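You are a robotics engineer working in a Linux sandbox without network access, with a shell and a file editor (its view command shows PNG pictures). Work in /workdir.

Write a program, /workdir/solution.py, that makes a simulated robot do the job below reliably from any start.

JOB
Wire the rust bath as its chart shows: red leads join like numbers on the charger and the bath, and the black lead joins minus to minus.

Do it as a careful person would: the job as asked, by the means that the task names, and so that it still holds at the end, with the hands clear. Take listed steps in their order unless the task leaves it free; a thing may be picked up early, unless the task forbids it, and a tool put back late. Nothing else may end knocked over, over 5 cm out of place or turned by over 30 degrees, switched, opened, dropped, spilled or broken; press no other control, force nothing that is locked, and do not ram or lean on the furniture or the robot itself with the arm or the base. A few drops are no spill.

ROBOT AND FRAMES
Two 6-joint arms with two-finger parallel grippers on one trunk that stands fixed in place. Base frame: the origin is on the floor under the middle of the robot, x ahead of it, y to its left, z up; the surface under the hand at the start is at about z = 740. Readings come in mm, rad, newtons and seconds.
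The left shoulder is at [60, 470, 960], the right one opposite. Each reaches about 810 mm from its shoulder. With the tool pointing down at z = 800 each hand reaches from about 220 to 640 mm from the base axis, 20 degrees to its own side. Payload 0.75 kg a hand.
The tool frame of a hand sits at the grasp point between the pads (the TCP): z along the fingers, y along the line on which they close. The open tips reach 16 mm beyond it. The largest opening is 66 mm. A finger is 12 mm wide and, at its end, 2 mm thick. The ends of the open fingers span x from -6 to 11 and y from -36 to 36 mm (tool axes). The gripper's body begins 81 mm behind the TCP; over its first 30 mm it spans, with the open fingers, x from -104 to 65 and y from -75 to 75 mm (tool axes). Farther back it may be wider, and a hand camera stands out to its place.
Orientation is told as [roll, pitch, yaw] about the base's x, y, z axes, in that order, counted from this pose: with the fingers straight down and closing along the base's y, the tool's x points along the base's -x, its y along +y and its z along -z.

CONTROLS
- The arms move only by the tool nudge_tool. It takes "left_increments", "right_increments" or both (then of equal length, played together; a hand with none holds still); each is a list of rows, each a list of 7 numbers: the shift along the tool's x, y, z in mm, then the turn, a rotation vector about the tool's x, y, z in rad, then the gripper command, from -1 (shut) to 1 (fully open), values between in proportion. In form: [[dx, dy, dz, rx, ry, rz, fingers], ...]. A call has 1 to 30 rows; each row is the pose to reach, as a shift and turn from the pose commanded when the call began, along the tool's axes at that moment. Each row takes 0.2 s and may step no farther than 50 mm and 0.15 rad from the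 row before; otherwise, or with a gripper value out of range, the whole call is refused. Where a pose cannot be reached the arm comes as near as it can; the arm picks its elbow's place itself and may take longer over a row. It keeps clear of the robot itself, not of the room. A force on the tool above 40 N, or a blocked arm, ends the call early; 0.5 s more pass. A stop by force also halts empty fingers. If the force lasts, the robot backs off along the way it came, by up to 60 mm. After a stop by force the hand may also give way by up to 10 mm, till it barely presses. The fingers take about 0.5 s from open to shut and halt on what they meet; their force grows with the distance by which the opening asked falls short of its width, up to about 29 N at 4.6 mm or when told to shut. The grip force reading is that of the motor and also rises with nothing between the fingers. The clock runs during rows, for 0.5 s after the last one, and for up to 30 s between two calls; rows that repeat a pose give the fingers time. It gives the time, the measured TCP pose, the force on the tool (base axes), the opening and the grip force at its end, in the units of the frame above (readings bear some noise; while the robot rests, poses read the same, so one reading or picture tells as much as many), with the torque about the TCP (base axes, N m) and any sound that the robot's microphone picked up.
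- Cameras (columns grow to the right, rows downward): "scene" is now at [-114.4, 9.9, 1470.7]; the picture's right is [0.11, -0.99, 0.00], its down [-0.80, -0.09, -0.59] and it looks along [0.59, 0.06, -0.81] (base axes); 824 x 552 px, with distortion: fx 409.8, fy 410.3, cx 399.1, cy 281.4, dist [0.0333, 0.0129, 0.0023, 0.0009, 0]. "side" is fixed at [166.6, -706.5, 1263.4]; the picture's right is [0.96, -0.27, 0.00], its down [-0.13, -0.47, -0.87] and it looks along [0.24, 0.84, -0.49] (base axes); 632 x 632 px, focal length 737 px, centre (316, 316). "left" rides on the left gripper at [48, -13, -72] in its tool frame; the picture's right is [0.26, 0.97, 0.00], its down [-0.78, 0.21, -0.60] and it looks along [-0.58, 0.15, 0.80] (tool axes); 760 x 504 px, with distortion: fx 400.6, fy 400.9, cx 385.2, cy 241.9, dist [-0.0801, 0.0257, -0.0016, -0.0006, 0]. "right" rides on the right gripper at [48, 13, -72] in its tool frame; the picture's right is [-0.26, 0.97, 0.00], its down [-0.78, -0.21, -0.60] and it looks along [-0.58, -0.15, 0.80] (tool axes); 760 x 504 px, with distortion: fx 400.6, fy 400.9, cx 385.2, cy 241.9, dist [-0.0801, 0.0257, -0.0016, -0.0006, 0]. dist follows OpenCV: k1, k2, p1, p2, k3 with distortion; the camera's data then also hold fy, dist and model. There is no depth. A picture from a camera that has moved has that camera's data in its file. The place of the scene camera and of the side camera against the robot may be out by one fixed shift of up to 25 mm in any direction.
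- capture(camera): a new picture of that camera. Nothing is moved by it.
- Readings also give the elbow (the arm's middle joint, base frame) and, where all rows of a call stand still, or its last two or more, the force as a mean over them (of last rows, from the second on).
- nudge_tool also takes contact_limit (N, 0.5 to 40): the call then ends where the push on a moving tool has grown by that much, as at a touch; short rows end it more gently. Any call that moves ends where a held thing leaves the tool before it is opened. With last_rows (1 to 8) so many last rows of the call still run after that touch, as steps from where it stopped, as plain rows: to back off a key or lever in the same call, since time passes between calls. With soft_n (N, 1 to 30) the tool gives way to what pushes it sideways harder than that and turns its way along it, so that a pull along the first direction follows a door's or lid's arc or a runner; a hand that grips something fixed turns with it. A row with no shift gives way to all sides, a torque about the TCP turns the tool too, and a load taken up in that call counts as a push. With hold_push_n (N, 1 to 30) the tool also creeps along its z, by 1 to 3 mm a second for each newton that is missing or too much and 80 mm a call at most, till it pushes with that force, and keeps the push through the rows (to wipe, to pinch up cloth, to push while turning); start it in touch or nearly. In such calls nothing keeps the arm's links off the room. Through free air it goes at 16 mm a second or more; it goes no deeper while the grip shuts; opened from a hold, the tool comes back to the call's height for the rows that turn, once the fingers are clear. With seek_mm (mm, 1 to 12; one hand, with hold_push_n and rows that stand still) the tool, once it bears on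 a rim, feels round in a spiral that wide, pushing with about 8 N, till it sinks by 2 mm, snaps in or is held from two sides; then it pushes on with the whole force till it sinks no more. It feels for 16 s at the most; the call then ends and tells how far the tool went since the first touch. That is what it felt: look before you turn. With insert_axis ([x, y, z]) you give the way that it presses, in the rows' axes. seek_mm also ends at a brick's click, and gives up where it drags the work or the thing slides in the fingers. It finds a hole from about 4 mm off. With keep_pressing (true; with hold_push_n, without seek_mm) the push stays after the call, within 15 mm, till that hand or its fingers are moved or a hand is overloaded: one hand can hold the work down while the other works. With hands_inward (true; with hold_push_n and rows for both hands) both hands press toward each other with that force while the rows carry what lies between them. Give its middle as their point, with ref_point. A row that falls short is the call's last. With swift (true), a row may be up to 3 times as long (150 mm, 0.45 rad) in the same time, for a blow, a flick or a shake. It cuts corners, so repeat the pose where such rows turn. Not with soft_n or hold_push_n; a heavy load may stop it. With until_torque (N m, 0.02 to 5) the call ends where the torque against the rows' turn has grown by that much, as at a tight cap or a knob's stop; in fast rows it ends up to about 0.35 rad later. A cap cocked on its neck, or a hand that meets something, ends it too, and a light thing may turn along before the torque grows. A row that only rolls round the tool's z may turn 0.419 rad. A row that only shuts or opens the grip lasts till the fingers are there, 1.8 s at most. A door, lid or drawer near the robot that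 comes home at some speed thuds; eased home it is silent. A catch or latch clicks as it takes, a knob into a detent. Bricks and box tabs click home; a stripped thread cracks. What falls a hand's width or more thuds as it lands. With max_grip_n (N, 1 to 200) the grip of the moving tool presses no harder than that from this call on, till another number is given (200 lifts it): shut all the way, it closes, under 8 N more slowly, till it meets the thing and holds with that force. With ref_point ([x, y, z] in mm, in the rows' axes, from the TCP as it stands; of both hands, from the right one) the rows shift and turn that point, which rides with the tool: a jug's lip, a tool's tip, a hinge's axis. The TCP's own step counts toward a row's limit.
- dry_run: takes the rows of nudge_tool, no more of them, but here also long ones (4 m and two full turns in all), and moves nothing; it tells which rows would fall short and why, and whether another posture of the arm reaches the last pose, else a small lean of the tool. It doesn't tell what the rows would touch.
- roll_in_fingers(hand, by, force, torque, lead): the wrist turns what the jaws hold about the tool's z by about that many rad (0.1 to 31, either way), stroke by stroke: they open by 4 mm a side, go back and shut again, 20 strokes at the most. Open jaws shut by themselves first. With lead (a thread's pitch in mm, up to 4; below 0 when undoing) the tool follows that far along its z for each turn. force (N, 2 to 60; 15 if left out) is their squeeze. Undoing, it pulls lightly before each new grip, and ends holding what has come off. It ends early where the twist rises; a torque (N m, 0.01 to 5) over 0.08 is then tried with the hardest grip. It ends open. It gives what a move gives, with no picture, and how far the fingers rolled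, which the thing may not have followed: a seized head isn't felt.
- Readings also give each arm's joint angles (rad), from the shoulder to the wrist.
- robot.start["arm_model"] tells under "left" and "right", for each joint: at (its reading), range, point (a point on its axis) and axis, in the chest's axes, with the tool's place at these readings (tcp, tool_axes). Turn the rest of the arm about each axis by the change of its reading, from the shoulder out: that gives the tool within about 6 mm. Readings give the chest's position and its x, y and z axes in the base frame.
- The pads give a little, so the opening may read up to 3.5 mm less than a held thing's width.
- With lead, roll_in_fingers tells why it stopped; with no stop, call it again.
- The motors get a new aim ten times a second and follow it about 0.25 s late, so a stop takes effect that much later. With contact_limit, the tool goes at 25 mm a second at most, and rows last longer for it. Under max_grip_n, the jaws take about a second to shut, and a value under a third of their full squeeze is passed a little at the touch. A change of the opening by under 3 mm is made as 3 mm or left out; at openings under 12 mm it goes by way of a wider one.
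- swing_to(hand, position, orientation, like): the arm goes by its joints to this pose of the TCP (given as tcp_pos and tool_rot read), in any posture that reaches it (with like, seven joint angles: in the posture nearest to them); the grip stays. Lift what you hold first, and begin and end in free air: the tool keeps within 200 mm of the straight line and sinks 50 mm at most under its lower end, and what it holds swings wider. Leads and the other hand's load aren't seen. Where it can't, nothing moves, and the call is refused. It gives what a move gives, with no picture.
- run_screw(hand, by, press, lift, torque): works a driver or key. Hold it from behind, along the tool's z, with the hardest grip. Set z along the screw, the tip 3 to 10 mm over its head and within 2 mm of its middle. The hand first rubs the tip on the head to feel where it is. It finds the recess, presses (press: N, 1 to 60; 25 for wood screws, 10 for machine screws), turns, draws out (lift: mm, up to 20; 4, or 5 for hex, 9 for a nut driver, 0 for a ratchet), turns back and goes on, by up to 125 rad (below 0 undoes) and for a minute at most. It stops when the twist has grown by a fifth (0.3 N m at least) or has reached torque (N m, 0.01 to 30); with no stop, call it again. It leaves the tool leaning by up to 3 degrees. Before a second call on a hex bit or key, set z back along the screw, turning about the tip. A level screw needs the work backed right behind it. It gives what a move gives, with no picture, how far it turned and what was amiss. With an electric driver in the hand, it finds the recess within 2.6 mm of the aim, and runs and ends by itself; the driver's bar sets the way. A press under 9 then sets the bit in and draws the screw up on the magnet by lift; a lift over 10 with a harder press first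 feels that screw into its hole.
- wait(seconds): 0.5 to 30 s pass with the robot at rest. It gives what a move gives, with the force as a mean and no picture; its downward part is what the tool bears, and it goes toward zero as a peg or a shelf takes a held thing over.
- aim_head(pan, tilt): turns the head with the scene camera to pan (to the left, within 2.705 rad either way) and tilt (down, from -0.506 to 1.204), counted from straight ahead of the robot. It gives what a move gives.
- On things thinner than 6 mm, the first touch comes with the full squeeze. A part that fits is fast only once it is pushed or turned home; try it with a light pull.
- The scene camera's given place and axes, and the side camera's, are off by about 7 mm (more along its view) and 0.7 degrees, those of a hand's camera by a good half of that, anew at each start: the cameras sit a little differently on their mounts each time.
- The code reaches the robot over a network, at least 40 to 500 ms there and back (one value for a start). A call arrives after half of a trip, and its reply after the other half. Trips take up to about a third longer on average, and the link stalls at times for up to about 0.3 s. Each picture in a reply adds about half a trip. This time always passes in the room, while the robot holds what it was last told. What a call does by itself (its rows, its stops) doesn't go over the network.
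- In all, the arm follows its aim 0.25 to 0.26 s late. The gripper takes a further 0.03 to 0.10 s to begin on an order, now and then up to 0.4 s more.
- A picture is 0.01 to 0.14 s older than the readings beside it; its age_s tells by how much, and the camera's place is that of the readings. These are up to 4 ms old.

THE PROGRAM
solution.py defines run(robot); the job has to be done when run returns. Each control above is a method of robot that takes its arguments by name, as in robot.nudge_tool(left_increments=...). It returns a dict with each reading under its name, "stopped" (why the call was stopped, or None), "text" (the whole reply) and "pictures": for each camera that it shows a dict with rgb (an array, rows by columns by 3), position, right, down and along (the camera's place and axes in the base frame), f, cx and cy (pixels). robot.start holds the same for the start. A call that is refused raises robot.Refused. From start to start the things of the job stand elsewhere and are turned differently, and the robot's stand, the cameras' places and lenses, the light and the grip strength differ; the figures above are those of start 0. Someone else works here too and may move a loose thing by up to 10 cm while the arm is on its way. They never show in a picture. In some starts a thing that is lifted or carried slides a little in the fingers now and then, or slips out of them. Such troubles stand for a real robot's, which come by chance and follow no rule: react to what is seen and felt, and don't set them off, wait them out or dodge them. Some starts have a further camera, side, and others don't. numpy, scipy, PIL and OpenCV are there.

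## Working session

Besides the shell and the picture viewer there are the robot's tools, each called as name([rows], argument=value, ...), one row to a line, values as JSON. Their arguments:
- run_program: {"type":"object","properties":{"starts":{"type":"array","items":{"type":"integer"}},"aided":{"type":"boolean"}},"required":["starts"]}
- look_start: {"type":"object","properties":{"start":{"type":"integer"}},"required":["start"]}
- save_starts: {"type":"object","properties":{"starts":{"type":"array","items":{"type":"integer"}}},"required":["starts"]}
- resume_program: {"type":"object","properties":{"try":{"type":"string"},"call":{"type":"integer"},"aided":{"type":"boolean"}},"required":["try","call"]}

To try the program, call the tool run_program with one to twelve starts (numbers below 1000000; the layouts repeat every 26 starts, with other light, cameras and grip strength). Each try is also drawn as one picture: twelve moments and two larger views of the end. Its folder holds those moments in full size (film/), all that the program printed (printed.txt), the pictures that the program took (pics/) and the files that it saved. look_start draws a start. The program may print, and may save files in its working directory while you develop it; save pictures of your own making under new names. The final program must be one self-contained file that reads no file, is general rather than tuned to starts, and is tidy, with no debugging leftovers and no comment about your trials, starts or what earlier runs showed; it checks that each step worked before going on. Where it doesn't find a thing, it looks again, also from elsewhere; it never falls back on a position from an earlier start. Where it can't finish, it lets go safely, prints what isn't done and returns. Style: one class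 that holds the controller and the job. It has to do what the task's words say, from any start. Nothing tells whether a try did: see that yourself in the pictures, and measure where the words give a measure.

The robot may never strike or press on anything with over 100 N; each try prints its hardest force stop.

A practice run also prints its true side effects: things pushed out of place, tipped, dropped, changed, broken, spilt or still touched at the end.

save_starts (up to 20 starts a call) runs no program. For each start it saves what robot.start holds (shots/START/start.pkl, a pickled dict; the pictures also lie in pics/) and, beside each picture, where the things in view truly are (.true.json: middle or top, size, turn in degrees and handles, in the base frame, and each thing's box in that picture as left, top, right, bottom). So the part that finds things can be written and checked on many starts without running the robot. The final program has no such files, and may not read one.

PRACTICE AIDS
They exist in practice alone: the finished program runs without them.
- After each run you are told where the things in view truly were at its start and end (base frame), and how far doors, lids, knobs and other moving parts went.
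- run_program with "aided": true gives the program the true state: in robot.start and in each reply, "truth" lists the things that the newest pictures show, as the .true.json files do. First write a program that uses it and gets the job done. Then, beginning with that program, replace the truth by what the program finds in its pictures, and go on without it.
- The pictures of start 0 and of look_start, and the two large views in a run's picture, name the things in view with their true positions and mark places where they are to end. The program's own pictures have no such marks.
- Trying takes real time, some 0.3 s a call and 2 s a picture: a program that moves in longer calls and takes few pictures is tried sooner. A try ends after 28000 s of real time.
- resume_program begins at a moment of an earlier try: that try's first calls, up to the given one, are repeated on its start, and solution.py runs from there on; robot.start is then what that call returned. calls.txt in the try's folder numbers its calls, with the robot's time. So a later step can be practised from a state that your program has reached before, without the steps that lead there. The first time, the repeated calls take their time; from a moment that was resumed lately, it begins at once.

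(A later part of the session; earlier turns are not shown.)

```bash
cd /workdir; ls; wc -l vis.py dev.py geo.py ctl.py debug.py solution.py
```

```text
an1.py
an2.py
an3.py
an4.py
an5.py
an6.py
base.py
build.py
cal_f.py
camlib.py
ctl.py
ctl_v1.py
ctl_v2.py
ctl_v3.py
dbg.py
debug.py
dev.py
devfits.pkl
ds.py
e1.py
e10.py
e11.py
e2.py
e3.py
e4.py
e5.py
e6.py
e7.py
e8.py
e9.py
ed1.py
edit.py
ev.py
geo.py
ins.py
kin.py
layouts.pkl
lg.sh
lib.py
montage.py
mounts.pkl
ov.py
pics
pr.py
prep.py
pushes.py
rep.py
runs
shots
showrun.py
solution.py
start0
t0.py
t1.py
t10.py
t2.py
t3.py
t4.py
t5.py
t6.py
t7.py
t8.py
t9.py
v
vis.py
worlds.pkl
x0.py
x1.py
xb.sh
   311 vis.py
   124 dev.py
    71 geo.py
   875 ctl.py
   110 debug.py
  1494 solution.py
  2985 total
```

```bash
cd /workdir; sed -n 1,520p ctl.py
```

```text
class Mishap(Exception):
    """A step did not go as it should."""


class Wiring:
    """Joins the charger and the bath, one plug at a time."""

    ORDER = ("2", "4", "minus", "3", "1")
    SLANT = np.radians(51)
    LOOKOUTS = ((70, 20, 85, 0.6), (45, 12, 35, 0.25), (20, 8, 13, 0))

    def __init__(self, robot):
        self.robot = robot
        self.last = robot.start
        self.shoulder = {hand: np.array(self.last["chest position"]) + np.array(self.last["chest axes"]).T
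                         @ robot.start["arm_model"][hand]["point"][1] for hand in SIDES}
        self.grip = {hand: 66. for hand in SIDES}
        self.lag = {hand: np.zeros(6) for hand in SIDES}
        self.mount = {}
        for hand in SIDES:
            p, R = self.pose(hand)
            view = make_view(robot.start["pictures"][hand])
            at, axes = R.T @ (view.p - p), R.T @ view.R
            self.mount[hand] = Bag(told_p=at, told_R=axes, p=at, R=axes, quality=0.)
        self.offset = {hand: np.zeros(3) for hand in SIDES}
        self.devices = [charger_model(), bath_model()]
        for device in self.devices:
            device.p, device.heading, device.seen_by = None, 0., {}
        self.plugs = []
        self.leads = {}
        self.held = None
        self.scene = None
        self.table = np.zeros(CELLS.shape[:2], bool)

    # ---------------------------------------------------------------- moving

    def pose(self, hand):
        return (np.array(self.last[hand + "_tcp_pos"], float),
                Rotation.from_euler("xyz", self.last[hand + "_tool_rot"]).as_matrix() @ STRAIGHT_DOWN)

    def width(self, hand):
        return self.last[hand + "_grip_width"]

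    def chain(self, hand, change=np.zeros(6)):
        """The tool's pose on the chest and its Jacobian, with the joints turned by change from their readings."""
        model, angles = self.robot.start["arm_model"][hand], self.last[hand + "_joint angles"]
        R, shift, joints = np.eye(3), np.zeros(3), []
        for i, more in zip(JOINTS, change):
            axis, point = R @ model["axis"][i], R @ model["point"][i] + shift
            joints.append((axis, point))
            swing = turn(axis * (angles[i] + more - model["at"][i]))
            R, shift = swing @ R, swing @ (shift - point) + point
        p = R @ model["tcp"] + shift
        return p, R @ np.transpose(model["tool_axes"]), np.stack([np.r_[np.cross(axis, p - point), axis] for axis, point in joints], 1)

    def joint_step(self, hand, twist):
        """The turns of the joints that shift and turn the tool by twist."""
        p, R, _ = self.chain(hand)
        goal, step, weight = (p + twist[:3], turn(twist[3:]) @ R), np.zeros(6), np.repeat([1, 200], 3)
        for _ in range(3):
            *pose, J = self.chain(hand, step)
            J = J * weight[:, None]
            step = step + np.linalg.solve(J.T @ J + 25 * np.eye(6), J.T @ (twist_between(pose, goal) * weight))
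        return step

    def send(self, hand, poses, origin=None, **options):
        """Plays poses, counted from origin, on one hand."""
        p, R = origin or self.pose(hand)
        fingers = float(np.clip(self.grip[hand] / 33 - 1, -1, 1))
        rows = [[*map(float, R.T @ (q - p)), *map(float, turn_of(R.T @ Q)), fingers] for q, Q in poses]
        try:
            self.last = self.robot.nudge_tool(**{hand + "_increments": rows}, **options)
        except self.robot.Refused as refusal:
            raise Mishap(f"a move was refused: {refusal}")
        if self.last["stopped"]:
            self.lag[hand] = PLAY * [0, 1, 0, 0, 0, 0]
        if self.held and "snap" in self.last["text"]:
            self.held.home = True
        if self.held and self.held.hand == hand and self.width(hand) < 8 and not self.held.home:
            self.held.plug.p, self.held.plug.seen = np.r_[self.pose(hand)[0][:2], LYING], False
            self.held = None
            raise Mishap("the plug slipped out of the fingers")
        if self.last["stopped"]:
            raise Mishap(f"the {hand} arm was stopped: {self.last['stopped']}")

    def angles(self, hand, p, R):
        """Heading, lean and roll of a pose, with the heading counted round from the way the arm points."""
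        heading, roll, lean = Rotation.from_matrix(R @ STRAIGHT_DOWN).as_euler("ZXY")
        arm = heading_of(p - 200 * R[:, 2] - self.shoulder[hand])
        return np.array([arm + wrapped(heading - arm), -lean, roll])

    def path(self, hand, start, goal, step):
        """Poses from start to goal: in a straight line, or bowed toward the shoulder and upward as reach, room and cord ask."""
        a, b = self.angles(hand, *start), self.angles(hand, *goal)
        inward, far = level(heading_of(self.shoulder[hand] - (start[0] + goal[0]) / 2)), np.linalg.norm(goal[0] - start[0])

        def comfort(poses):
            return np.min([(self.ease(hand, p, R), self.room(hand, p - self.offset[hand], R, self.grip[hand]) / 100,
                            self.slack(p - self.offset[hand]) / 400) for p, R in poses], 0)

        enough, paths = np.minimum(comfort([start, goal]), 0.3) - [0.12, 0.04, 0.03], []
        for bow in sorted((x * inward + z * UP for x in (0, 30, 60, 100) for z in (0, 35, 70)), key=np.linalg.norm):
            n = int(max((far + 3 * np.linalg.norm(bow)) / step, np.linalg.norm(b - a) / 0.115)) + 1
            poses = [(start[0] + k * (goal[0] - start[0]) + bow * np.sin(np.pi * k), tool_axes(*(a + k * (b - a))))
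                     for k in np.arange(1, n + 1) / n]
            spare = (comfort(poses) - enough).min()
            if spare >= 0 or far < 100:
                return poses
            paths.append((spare - np.linalg.norm(bow) / 1000, poses))
        return max(paths, key=lambda path: path[0])[1]

    def move(self, hand, p, R, within=None, step=35.):
        """Goes straight to a pose through free air, then corrects on the readings till it is within so many mm."""
        for _ in range(6):
            poses = [self.pose(hand)] + self.path(hand, self.pose(hand), (p, R), step)
            if len(poses) <= 3:
                self.creep(hand, p, R)
            else:
                self.send(hand, poses[1:21])
                self.lag[hand] = PLAY * np.sign(self.joint_step(hand, 0.2 * twist_between(*poses[:21][-2:])))
            if len(poses) <= 21:
                break
        for _ in range(5):
            miss = twist_between(self.pose(hand), (p, R))
            if np.linalg.norm(miss[:3]) > 45 or np.linalg.norm(miss[3:]) > 0.25:
                raise Mishap(f"the {hand} arm fell short")
            if not within or np.linalg.norm(miss * [1, 1, 0.5, 100, 100, 100]) < within:
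                break
            self.creep(hand, p, R)

    def creep(self, hand, p, R, free=True, push=0., **options):
        """A short, exact move. Each joint is told to go further by the lag of its friction, and by what it gives under
        a downward push (N) on the held pin. In free air that lag is known anew for each joint that moves."""
        start, lag, J = self.pose(hand), self.lag[hand], self.chain(hand)[2]
        step = self.joint_step(hand, twist_between(start, (p, R)))
        way = step + self.joint_step(hand, np.r_[-2 * np.sign(push) * UP, 0, 0, 0])
        lead = np.where(np.abs(way) > 0.0008, np.sign(way) * PLAY, np.clip(lag, -PLAY, PLAY))
        if push:
            lead = lead + J.T @ np.r_[-push * UP, np.cross(R @ (self.held.p + TIP * self.held.axis), -push * UP)] / STIFFNESS
        knots = [lag, lead, lead + step]
        changes = [a + k * (b - a) for a, b in zip(knots, knots[1:])
                   for n in [int(np.linalg.norm(J @ (b - a) * np.repeat([1, 150], 3)) / (5 if push else 14)) + 1] for k in np.arange(1, n + 1) / n]
        self.send(hand, [self.chain(hand, change)[:2] for change in changes[-30:]], self.chain(hand, lag)[:2], **options)
        moved = -self.joint_step(hand, twist_between(self.pose(hand), start))
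        lag = lead + step - moved
        self.lag[hand] = np.where(np.abs(moved) > 0.0026, np.sign(moved) * PLAY, np.clip(lag, -PLAY, PLAY)) if free else lag

    def lower(self, hand, p, R, doubt):
        """Lowers the hand on the vertical through p till it rests lightly on something, which is due within doubt mm of p.

        Returns how high above p it stands."""
        now = self.pose(hand)[0][2] - p[2]
        for height in np.arange(doubt + 4, -doubt - 5, -2.5):
            if height < now - 1:
                self.creep(hand, p + height * UP, R, free=height > doubt)
                before, now = now, self.pose(hand)[0][2] - p[2]
                if height + 2.2 < now < doubt + 1 and now > before - 1.2:
                    break
        return now

    def bear(self, hand, R, push, **options):
        """Presses the held plug down with push (N) till it sinks no further."""
        line = self.pose(hand)[0]
        for _ in range(6):
            before = self.pose(hand)[0][2]
            self.creep(hand, np.r_[line[:2], before], R, free=False, push=push, **options)
            if self.pose(hand)[0][2] > before - 0.7:
                break

    def set_grip(self, hand, width):
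        self.grip[hand] = width
        self.send(hand, [self.pose(hand)] * 3)

    def park(self, hand):
        home = np.array([300., 430 * SIDES[hand], 1030])
        p, R = self.pose(hand)
        if np.linalg.norm(p - home) < 40:
            return
        try:
            if p[2] < 930:
                self.move(hand, np.r_[p[:2] - unit(p[:2] - self.shoulder[hand][:2]) * (p[0] > 380) * 30, 950], R)
            self.grip[hand] = 66.
            self.move(hand, home, STRAIGHT_DOWN, step=45.)
        except Mishap:
            try:
                self.last = self.robot.swing_to(hand=hand, position=home.tolist(), orientation=[0., 0., 0.],
                                                like=list(self.robot.start[hand + "_joint angles"]))
            except self.robot.Refused as refusal:
                raise Mishap(f"the {hand} arm can't get clear: {refusal}")

    # ---------------------------------------------------------------- reach and room

    def ease(self, hand, p, R):
        """How far the arm stays from its limits at a pose: at least 1 when at ease, below 0 when it can't get there."""
        upper, fore = 305.9, 300.
        wrist = p - 200 * R[:, 2] - self.shoulder[hand]
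        far = np.linalg.norm(wrist)
        if not 150 < far < 600:
            return -1 - abs(far - 600) / 100
        out, rise = level(heading_of(wrist)), np.arcsin(wrist[2] / far)
        shoulder = rise + np.arccos((upper ** 2 + far ** 2 - fore ** 2) / (2 * upper * far))
        slope = rise - np.arccos((fore ** 2 + far ** 2 - upper ** 2) / (2 * fore * far))
        forearm, side, z = out * np.cos(slope) + UP * np.sin(slope), np.cross(UP, out), R[:, 2]
        hinge = unit(np.cross(forearm, z))
        bend = np.arccos(np.clip(forearm @ z, -1, 1))
        twist = np.arctan2(z @ side, z @ np.cross(side, forearm))
        spin = np.arctan2(R[:, 1] @ np.cross(z, hinge), R[:, 1] @ hinge)
        facing = wrapped(heading_of(np.cross(R[:, 1], UP)) - heading_of(wrist))
        return min((598 - far) / 40, (shoulder - 0.2) / 0.1, (bend - 0.2) / 0.25, (2.12 - bend) / 0.15,
                   (2.75 - abs(twist)) / 0.3, (2.85 - max(abs(spin), abs(facing))) / 0.3)

    def socket(self, device, name):
        return device.p + turn(UP * device.heading) @ device.sockets[name]

    def slack(self, p):
        """How much cord is to spare with the held plug at p."""
        mate = self.held and self.held.plug.mate
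        return CORD - np.linalg.norm(p - (self.socket(*mate.socket) + 30 * UP if mate.socket else mate.p)) if mate else CORD

    def room(self, hand, p, R, width, but=None):
        """The gap between the gripper and the fixed or standing things, leaving aside the plug or device that it works on;
        p is in the scene camera's reckoning."""
        local, finger = gripper_points(hand, width)
        points = local @ R.T + p
        gaps = [points[~finger, 2].min() - TABLE - 9,
                box_distance(points + self.offset[hand], np.array([-130., 0, 633]), 0, [300, 900, 200]).min() - 5]
        for device in self.devices:
            if device.p is None:
                continue
            doubt = -5 if device is but else 0.08 * np.linalg.norm(local - [0, 0, 15], axis=1)
            for x, deep, wide, top in device.solids:
                centre = device.p + x * level(device.heading) + (top - 100 - device.top) * UP
                resting = finger * any(plug is but and plug.p[2] > top for plug in self.plugs)
                gaps.append((box_distance(points, centre, device.heading, [deep, wide, 100]) - doubt + 16 * resting).min())
            gaps += [box_distance(points, self.socket(device, name) + UP * 20, 0, [7, 7, 22]).min() for name in device.filled]
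            gaps.append(box_distance(points, np.array([device.p[0] + 240, 0, 850]), 0, [100, 900, 180]).min())
        for plug in self.plugs:
            if plug.socket is None and plug.seen and plug is not but and points[:, 2].min() < plug.p[2] + 33:
                gaps.append(box_distance(points, plug.p, heading_of(plug.axis), [14, 6, 6]).min() + 7)
        return min(gaps)

    def grasp(self, p, axis, slant, roll, flip=False):
        """The pose and the opening that take a lying plug, with the fingers at slant to its axis and their tips on the table."""
        R = tool_axes(heading_of(axis) + np.pi * (not flip), slant - np.pi / 2, roll)
        width = 31 - 22 * abs(roll)
        low = -np.min(np.stack(grid((-1.6, 8.3), (-width / 2 - 2, width / 2 + 2), [15]), 1) @ R[2])
        rise = unit(UP - R[:, 1] * R[2, 1])
        return p - axis * (10 if slant < 1.1 else 0) + rise * (low - 7.5) / rise[2], R, width

    def grasp_merit(self, hand, plug, p, axis, style):
        q, R, width = self.grasp(p, axis, *style)
        merit = min(1, *(self.ease(hand, q + self.offset[hand] + UP * up, R) for up in (0, 90)))
        return min(merit, (self.room(hand, q, R, width, plug) - 2) / 12) if merit > 0 else merit

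    def sure_merit(self, hand, plug, p, axis, slant, swing):
        """The merit of a grasp for plugging that still holds if the plug lies turned by swing, either way."""
        merit = 1.
        for angle in (0, swing, -swing):
            if merit > 0:
                merit = min(merit, self.grasp_merit(hand, plug, p, turn(UP * angle) @ axis, (slant, 0, False)))
        return merit

    def best_grasp(self, hand, plug, to_insert, at=None):
        """The best way for a hand to take a plug, as it lies or at another pose, as (merit, style); merit is below 0 if
        there is none. Ways that have failed count less."""
        p, axis = at or (plug.p, plug.axis)
        ways = [(self.grasp_merit(hand, plug, p, axis, style) * (0.85 - 1.5 * abs(roll) - 0.7 * (UPRIGHT - slant)), style)
                for slant in (UPRIGHT, 1.25) for roll in (0, -0.13, 0.13, -0.24, 0.24, -0.33, 0.33)
                for style in [(slant, roll, False), (slant, roll, True)][:2 - to_insert]]
< truncated lines 270-278 >
... TIP * held.axis), R

    def best_heading(self, hand, device, name):
        """The best side from which a hand can plug into a socket, as (merit, heading)."""
        axis = np.array([np.sin(self.SLANT), 0, np.cos(self.SLANT)])
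        held = Bag(p=9 * axis + [-4, 0, 3], axis=axis)
        socket = self.socket(device, name)
        shift = device.seen_by[hand].p - device.p if hand in device.seen_by else self.offset[hand]
        ranked = []
        for heading in device.heading + np.radians(np.arange(-60, 61, 7.5)):
            poses = [self.plugging_pose(hand, socket, heading, held, *at) for at in ((0, 0, -16), (0, 6, 0), (45, 0, 0), *self.LOOKOUTS)]
            merit = min(1, *(self.ease(hand, p + shift, R) for p, R in poses))
            if merit > 0:
                merit = min(merit, *((self.room(hand, p, R, 26, device) - 1) / 8 for p, R in poses))
                merit *= 1 - 0.5 * abs(heading - device.heading)
            ranked.append((merit, heading))
        return max(ranked)

    # ---------------------------------------------------------------- looking

    def look(self, hand):
        """A picture of a hand's camera, placed by the fingers that it sees."""
        view, mount, width = make_view(self.robot.capture(camera=hand)["pictures"][hand]), self.mount[hand], self.width(hand)
        R = view.R @ mount.told_R.T
        p = view.p - R @ mount.told_p
        if mount.quality < 0.9 and width > 25:
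            view.p, view.R = mount.told_p, mount.told_R
            fingers = finger_outline(width)
            fit = fit_outline(view, lambda x: placed(fingers, x[:3] + view.p - turn(x[3:]) @ view.p, turn(x[3:])),
                              [4, 4, 4, .005, .005, .005], [40, 30, 20, 10, 5, 3, 2])
            if fit.good.mean() > max(mount.quality, 0.4):
                back = turn(-fit.x[3:])
                mount.p, mount.R, mount.quality = mount.told_p - back @ fit.x[:3], back @ mount.told_R, fit.good.mean()
        view.p, view.R, view.tcp = p + R @ mount.p, R @ mount.R, p
        view.hidden = finger_mask(view, p, R, width)
        return view

    def open_table(self, eye, spots, margin=4.):
        """Which spots lie before or beside the devices, and are not covered by them as seen from eye."""
        free = spots[:, 0] < max(device.p[0] for device in self.devices) + 70
        for device in self.devices:
            for z in np.linspace(LYING, device.top, 6):
                at = spots + (eye - spots) * (z - LYING) / (eye[2] - LYING)
                free &= box_distance(at, device.p, device.heading, [*device.half, 200]) > margin - 12 * (z > LYING)
        return free

    def find_devices(self, view):
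        for device in self.devices:
            guess = (np.array([520, 50, device.top]), np.eye(3), 300) if device.p is None else (device.p, turn(UP * device.heading), 130)
            found = find_device(view, device, *guess, 0.55, [8, 8, .5, .005, .005, .08], 8)
            if found.score < 0.3:
                raise Mishap(f"the {device.name} is not in sight")
            for known in device.seen_by.values():
                known.p = known.p + found.p - device.p
            device.p, device.heading = found.p, heading_of(found.R[:, 0])

    def loose_plugs(self, view, lift, shift=np.zeros(3)):
        """The plugs that lie on the table or on the charger; shift is where the view's camera takes the scene camera's origin to be."""
        charger, eye = self.devices[0], view.p - shift
        seen = lying_plugs(view, LYING, lift, lambda spots: self.open_table(eye, spots - shift))
        seen += lying_plugs(view, charger.top + 7.5, lift, lambda spots: box_distance(spots - shift, charger.p, charger.heading, [*charger.half, 99]) < 0)
        return [plug for plug in seen if plug.edges > 0.55 and plug.paint > 0.22]

    def stands(self, device, name):
        """How clearly the scene picture shows the plug standing in a socket, from 0 to 1."""
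        at, colour = self.socket(device, name), device.filled[name].colour
        across = unit(np.cross(at - self.scene.p, UP))
        return min(sample(self.scene.paint, colour, project(self.scene, at + up[:, None] * UP + aside[:, None] * across)).mean()
                   for up, aside in (grid(heights, (-4, -2, 0, 2, 4)) for heights in ((2, 4, 6), (15, 18, 21))))

    def survey(self):
        """With the hands out of the way, finds the devices and the loose plugs, and checks the plugged ones."""
        for hand in sorted(SIDES, key=lambda hand: self.pose(hand)[0][2]):
            self.park(hand)
        if self.scene is None:
            self.last = self.robot.aim_head(pan=0.1, tilt=0.9)
        self.scene = make_view(self.robot.capture(camera="scene")["pictures"]["scene"])
        self.find_devices(self.scene)
        for plug in self.plugs:
            plug.seen = False
            if plug.socket and self.stands(*plug.socket) < 0.2:
                print(f"the plug is out of socket {plug.socket[1]} of the {plug.socket[0].name}")
                del plug.socket[0].filled[plug.socket[1]]
                plug.p, plug.socket = self.socket(*plug.socket), None
        self.follow(self.loose_plugs(self.scene, 0.5))
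        self.table |= self.spanned()

    def spanned(self):
        """The cells between the things that stand and lie on the table."""
        points = [device.p + turn(UP * device.heading) @ [0, side * device.half[1], 0] for device in self.devices for side in (1, -1)]
        points += [plug.p + s * plug.axis for plug in self.plugs if plug.socket is None and plug.seen for s in (-24, 30)]
        hull = cv2.convexHull(np.stack(cell_of(np.array(points))[::-1], 1).astype(np.int32))
        return cv2.fillConvexPoly(np.zeros(self.table.shape, np.uint8), hull, 1).astype(bool)

    def follow(self, seen):
        """Matches the plugs in a picture to those that are missing; the rest are new."""
        loose = [plug for plug in self.plugs if plug.socket is None and not plug.seen]
        cost = np.array([[np.sqrt(np.linalg.norm(a.p - b.p)) + 3 * (1 - a.axis @ b.axis) + 1000 * (a.colour != b.colour)
                          - 8 * b.edges for b in seen] for a in loose]).reshape(len(loose), len(seen))
        used = set()
        for i, j in zip(*linear_sum_assignment(cost)):
            if cost[i, j] < 500:
                loose[i].p, loose[i].axis, loose[i].seen = seen[j].p, seen[j].axis, True
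                used.add(j)
        for j, plug in enumerate(seen):
            if j not in used and sum(known.colour == plug.colour for known in self.plugs) < (8 if plug.colour == RED else 2):
                self.plugs.append(Bag(p=plug.p, axis=plug.axis, colour=plug.colour, seen=True, mate=None, socket=None, tried=[], laid=[]))
        self.pair()

    def pair(self):
        """Finds out which plugs are the two ends of one lead, by following the cords over the table."""
        for colour in (RED, DARK):
            single = [plug for plug in self.plugs if plug.mate is None and plug.colour == colour]
            if len(single) < 2:
                continue
            length = cord_lengths(self.scene, np.array([plug.p - 28 * plug.axis for plug in single]), colour)
            left = [i for i, plug in enumerate(single) if plug.axis[1] > 0]
            right = [i for i, plug in enumerate(single) if plug.axis[1] <= 0]
            cost = np.array([[length[i, j] + 0.03 * (single[i].p[0] - single[j].p[0]) ** 2 for j in right] for i in left])
            for i, j in zip(*linear_sum_assignment(cost.reshape(len(left), len(right)))):
                single[left[i]].mate, single[right[j]].mate = single[right[j]], single[left[i]]

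    def match(self, hand, seen):
        """Tells which of the known plugs each one in a hand's picture is (or None), by the pattern that they make."""
        known = [plug for plug in self.plugs if plug.socket is None and plug.seen]
        best = (0., [None] * len(seen))
        for shift in [a.p - b.p for a in seen for b in known if a.colour == b.colour]:
            off = np.linalg.norm((shift - self.offset[hand])[:2])
            gaps = np.array([[np.linalg.norm((a.p - b.p - shift)[:2]) + 99 * (a.colour != b.colour) + 20 * (1 - a.axis @ b.axis)
                              for b in known] for a in seen])
            merit = np.maximum(1 - gaps.min(1) / 18, 0).sum() + 0.5 - off / 40
            if off < 60 and merit > best[0]:
                best = (merit, [known[gap.argmin()] if gap.min() < 14 else None for gap in gaps])
        return best[1]

    def spot(self, hand, plug):
        """Finds a plug in the picture of a hand above it."""
        seen = [other for other in lying_plugs(self.look(hand), plug.p[2]) if other.edges > 0.62 and other.paint > 0.2]
        for other, known in zip(seen, self.match(hand, seen)):
            if known is plug:
                return other.p, unit(other.axis * [1, 1, 0])
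        raise Mishap("the plug is not where it was")

    def viewpoint(self, spot):
        """The merit, the hand and the pose for a look at a spot of the table from nearly straight above."""
        views = []
        for hand in SIDES:
            for aside, lean in zip(*grid(np.arange(-1.5, 1.6, 0.5), (-0.45, -0.2, 0.05))):
                R = tool_axes(heading_of(spot - self.shoulder[hand]) + aside, lean)
                p = spot - R @ [-72, 0, 190]
                merit = min(1, self.ease(hand, p + self.offset[hand], R), (self.room(hand, p, R, 66) - 25) / 20)
                views.append((merit * (0.5 - lean - 0.15 * abs(aside)), hand, p + self.offset[hand], R))
        return max(views, key=lambda view: view[0])

    def search(self, near, found):
        """Looks over the table with the hands' cameras, from near outward, till found() holds."""
        middle = np.mean([device.p for device in self.devices], 0)
        spots = np.stack(grid((200, middle[0] - 150, middle[0]), middle[1] + np.arange(-300, 301, 200), [LYING]), 1)
        for spot in [np.r_[near[:2], LYING], *sorted(spots, key=lambda spot: np.linalg.norm(spot - near))]:
            merit, hand, p, R = self.viewpoint(spot)
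            if merit <= 0:
                continue
            self.park(next(other for other in SIDES if other != hand))
            self.move(hand, np.r_[p[:2], max(p[2], 980)], R)
            self.move(hand, p, R)
            seen = self.loose_plugs(self.look(hand), 6., self.offset[hand])
            new = [plug for plug, known in zip(seen, self.match(hand, seen)) if known is None]
            for plug in new:
                plug.p = np.r_[(plug.p - self.offset[hand])[:2], LYING if plug.p[2] < 790 else self.devices[0].top + 7.5]
            self.follow(new)
            if found():
                return self.park(hand)
        raise Mishap("a plug is nowhere to be seen")

    def gauge(self, view, anew=False):
        """Measures how the plug sits in the fingers, and hides it in the view."""
        held, mount = self.held, self.mount[self.held.hand]
        own = Bag(**{**vars(view), "p": mount.p, "R": mount.R, "edge": view.hue})
        own.hidden = finger_mask(own, np.zeros(3), np.eye(3), self.width(held.hand) + 1, [-SIDES[held.hand]])
        best = fit_held(own, held.p, held.axis, held.plug.colour, False)
        if anew or best.ends < 0.7:
            moved = fit_held(own, held.p * [1, 0, 1], unit(held.axis * [1, 0, 1]), held.plug.colour, True)
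            if anew or moved.ends > best.ends + 0.2:
                best = moved
        if best.score < 0.45 or best.ends < 0.3:
            raise Mishap("the plug does not sit well in the fingers")
        held.p, held.axis = best.p, best.axis
        hull = cv2.convexHull(best.fit.px.round().astype(np.int32))
        view.hidden |= cv2.fillConvexPoly(np.zeros(view.hidden.shape, np.uint8), hull, 1).astype(bool)

    def sight(self, hand, device, name, *spans):
        """Finds a device in a hand's picture, within the least of these spans (mm) that holds it. Its top is level, which
        tells how the hand truly stands. Returns how much of the socket's surroundings a cord covers, or None if the device
        is not seen."""
        view = self.look(hand)
        self.gauge(view)
        known = self.belief(hand, device)
        view.p, view.R = view.tcp + known.tilt @ (view.p - view.tcp), known.tilt @ view.R
        upright, fits = turn(UP * device.heading), []
        for span, lift in [(span, 0) for span in spans] + [(spans[-1], lift * min(1, spans[-1] / 15)) for lift in (7, -7)]:
            spread = np.repeat([10, .06], 3) * min(1, span / 25)
            fits.append(find_device(view, device, known.p + lift * UP, upright, span, 0.15 * (span > 20), spread, min(6., 1 + span / 5), view.tcp))
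            if fits[-1].score > 0.45:
                break
        found = max(fits, key=lambda fit: fit.score)
        if found.score < 0.3 and found.discs[name] < 14:
            return None
        wrong = upright @ found.R.T
        device.seen_by[hand] = Bag(p=view.tcp + wrong @ (found.p - view.tcp), tilt=wrong @ known.tilt)
        px = project(view, found.p + (device.sockets[name] + device.watched) @ found.R.T)
        return np.mean((sample(view.paint, RED, px) + sample(view.paint, DARK, px) > 0.6) & in_sight(view, px))

    def belief(self, hand, device):
        """Where a device stands by a hand's readings, and the turn that takes the read axes of its tool to the true ones."""
        return device.seen_by.get(hand) or Bag(p=device.p + self.offset[hand], tilt=np.eye(3))

    # ---------------------------------------------------------------- handling

    def take(self, hand, plug, to_insert):
        _, style = self.best_grasp(hand, plug, to_insert)
        plug.tried.append((hand, style))
        q, R, width = self.grasp(plug.p + self.offset[hand], plug.axis, *style)
        self.grip[hand] = 66.
        self.move(hand, q + UP * 150 - 30 * level(heading_of(q - self.shoulder[hand])), R)
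        self.move(hand, q + UP * 90, R)
        p, axis = self.spot(hand, plug)
        self.grip[hand] = width
        for height in (40, 17, 17, 17):
            q, R, _ = self.grasp(p, axis, *style)
            if self.ease(hand, q, R) < -0.2:
                raise Mishap("the plug lies turned out of reach")
            self.move(hand, q + UP * height, R, within=2.)
            view = self.look(hand)
            seen = [other for other in lying_plugs(view, p[2], allowed=lambda spots: np.linalg.norm(spots - p, axis=1) < 30)
                    if other.colour == plug.colour and other.edges > 0.5 and np.linalg.norm(other.p - p) < 20]
            if not seen:
                raise Mishap("the plug is no longer under the hand")
            p, axis = seen[0].p, unit(seen[0].axis * [1, 1, 0])
            q, R, _ = self.grasp(p, axis, *style)
            if height < 20 and np.linalg.norm((q - self.pose(hand)[0])[:2]) < 2.5:
                break
        for other in SIDES:
            if other == hand or not self.offset[other].any():
```

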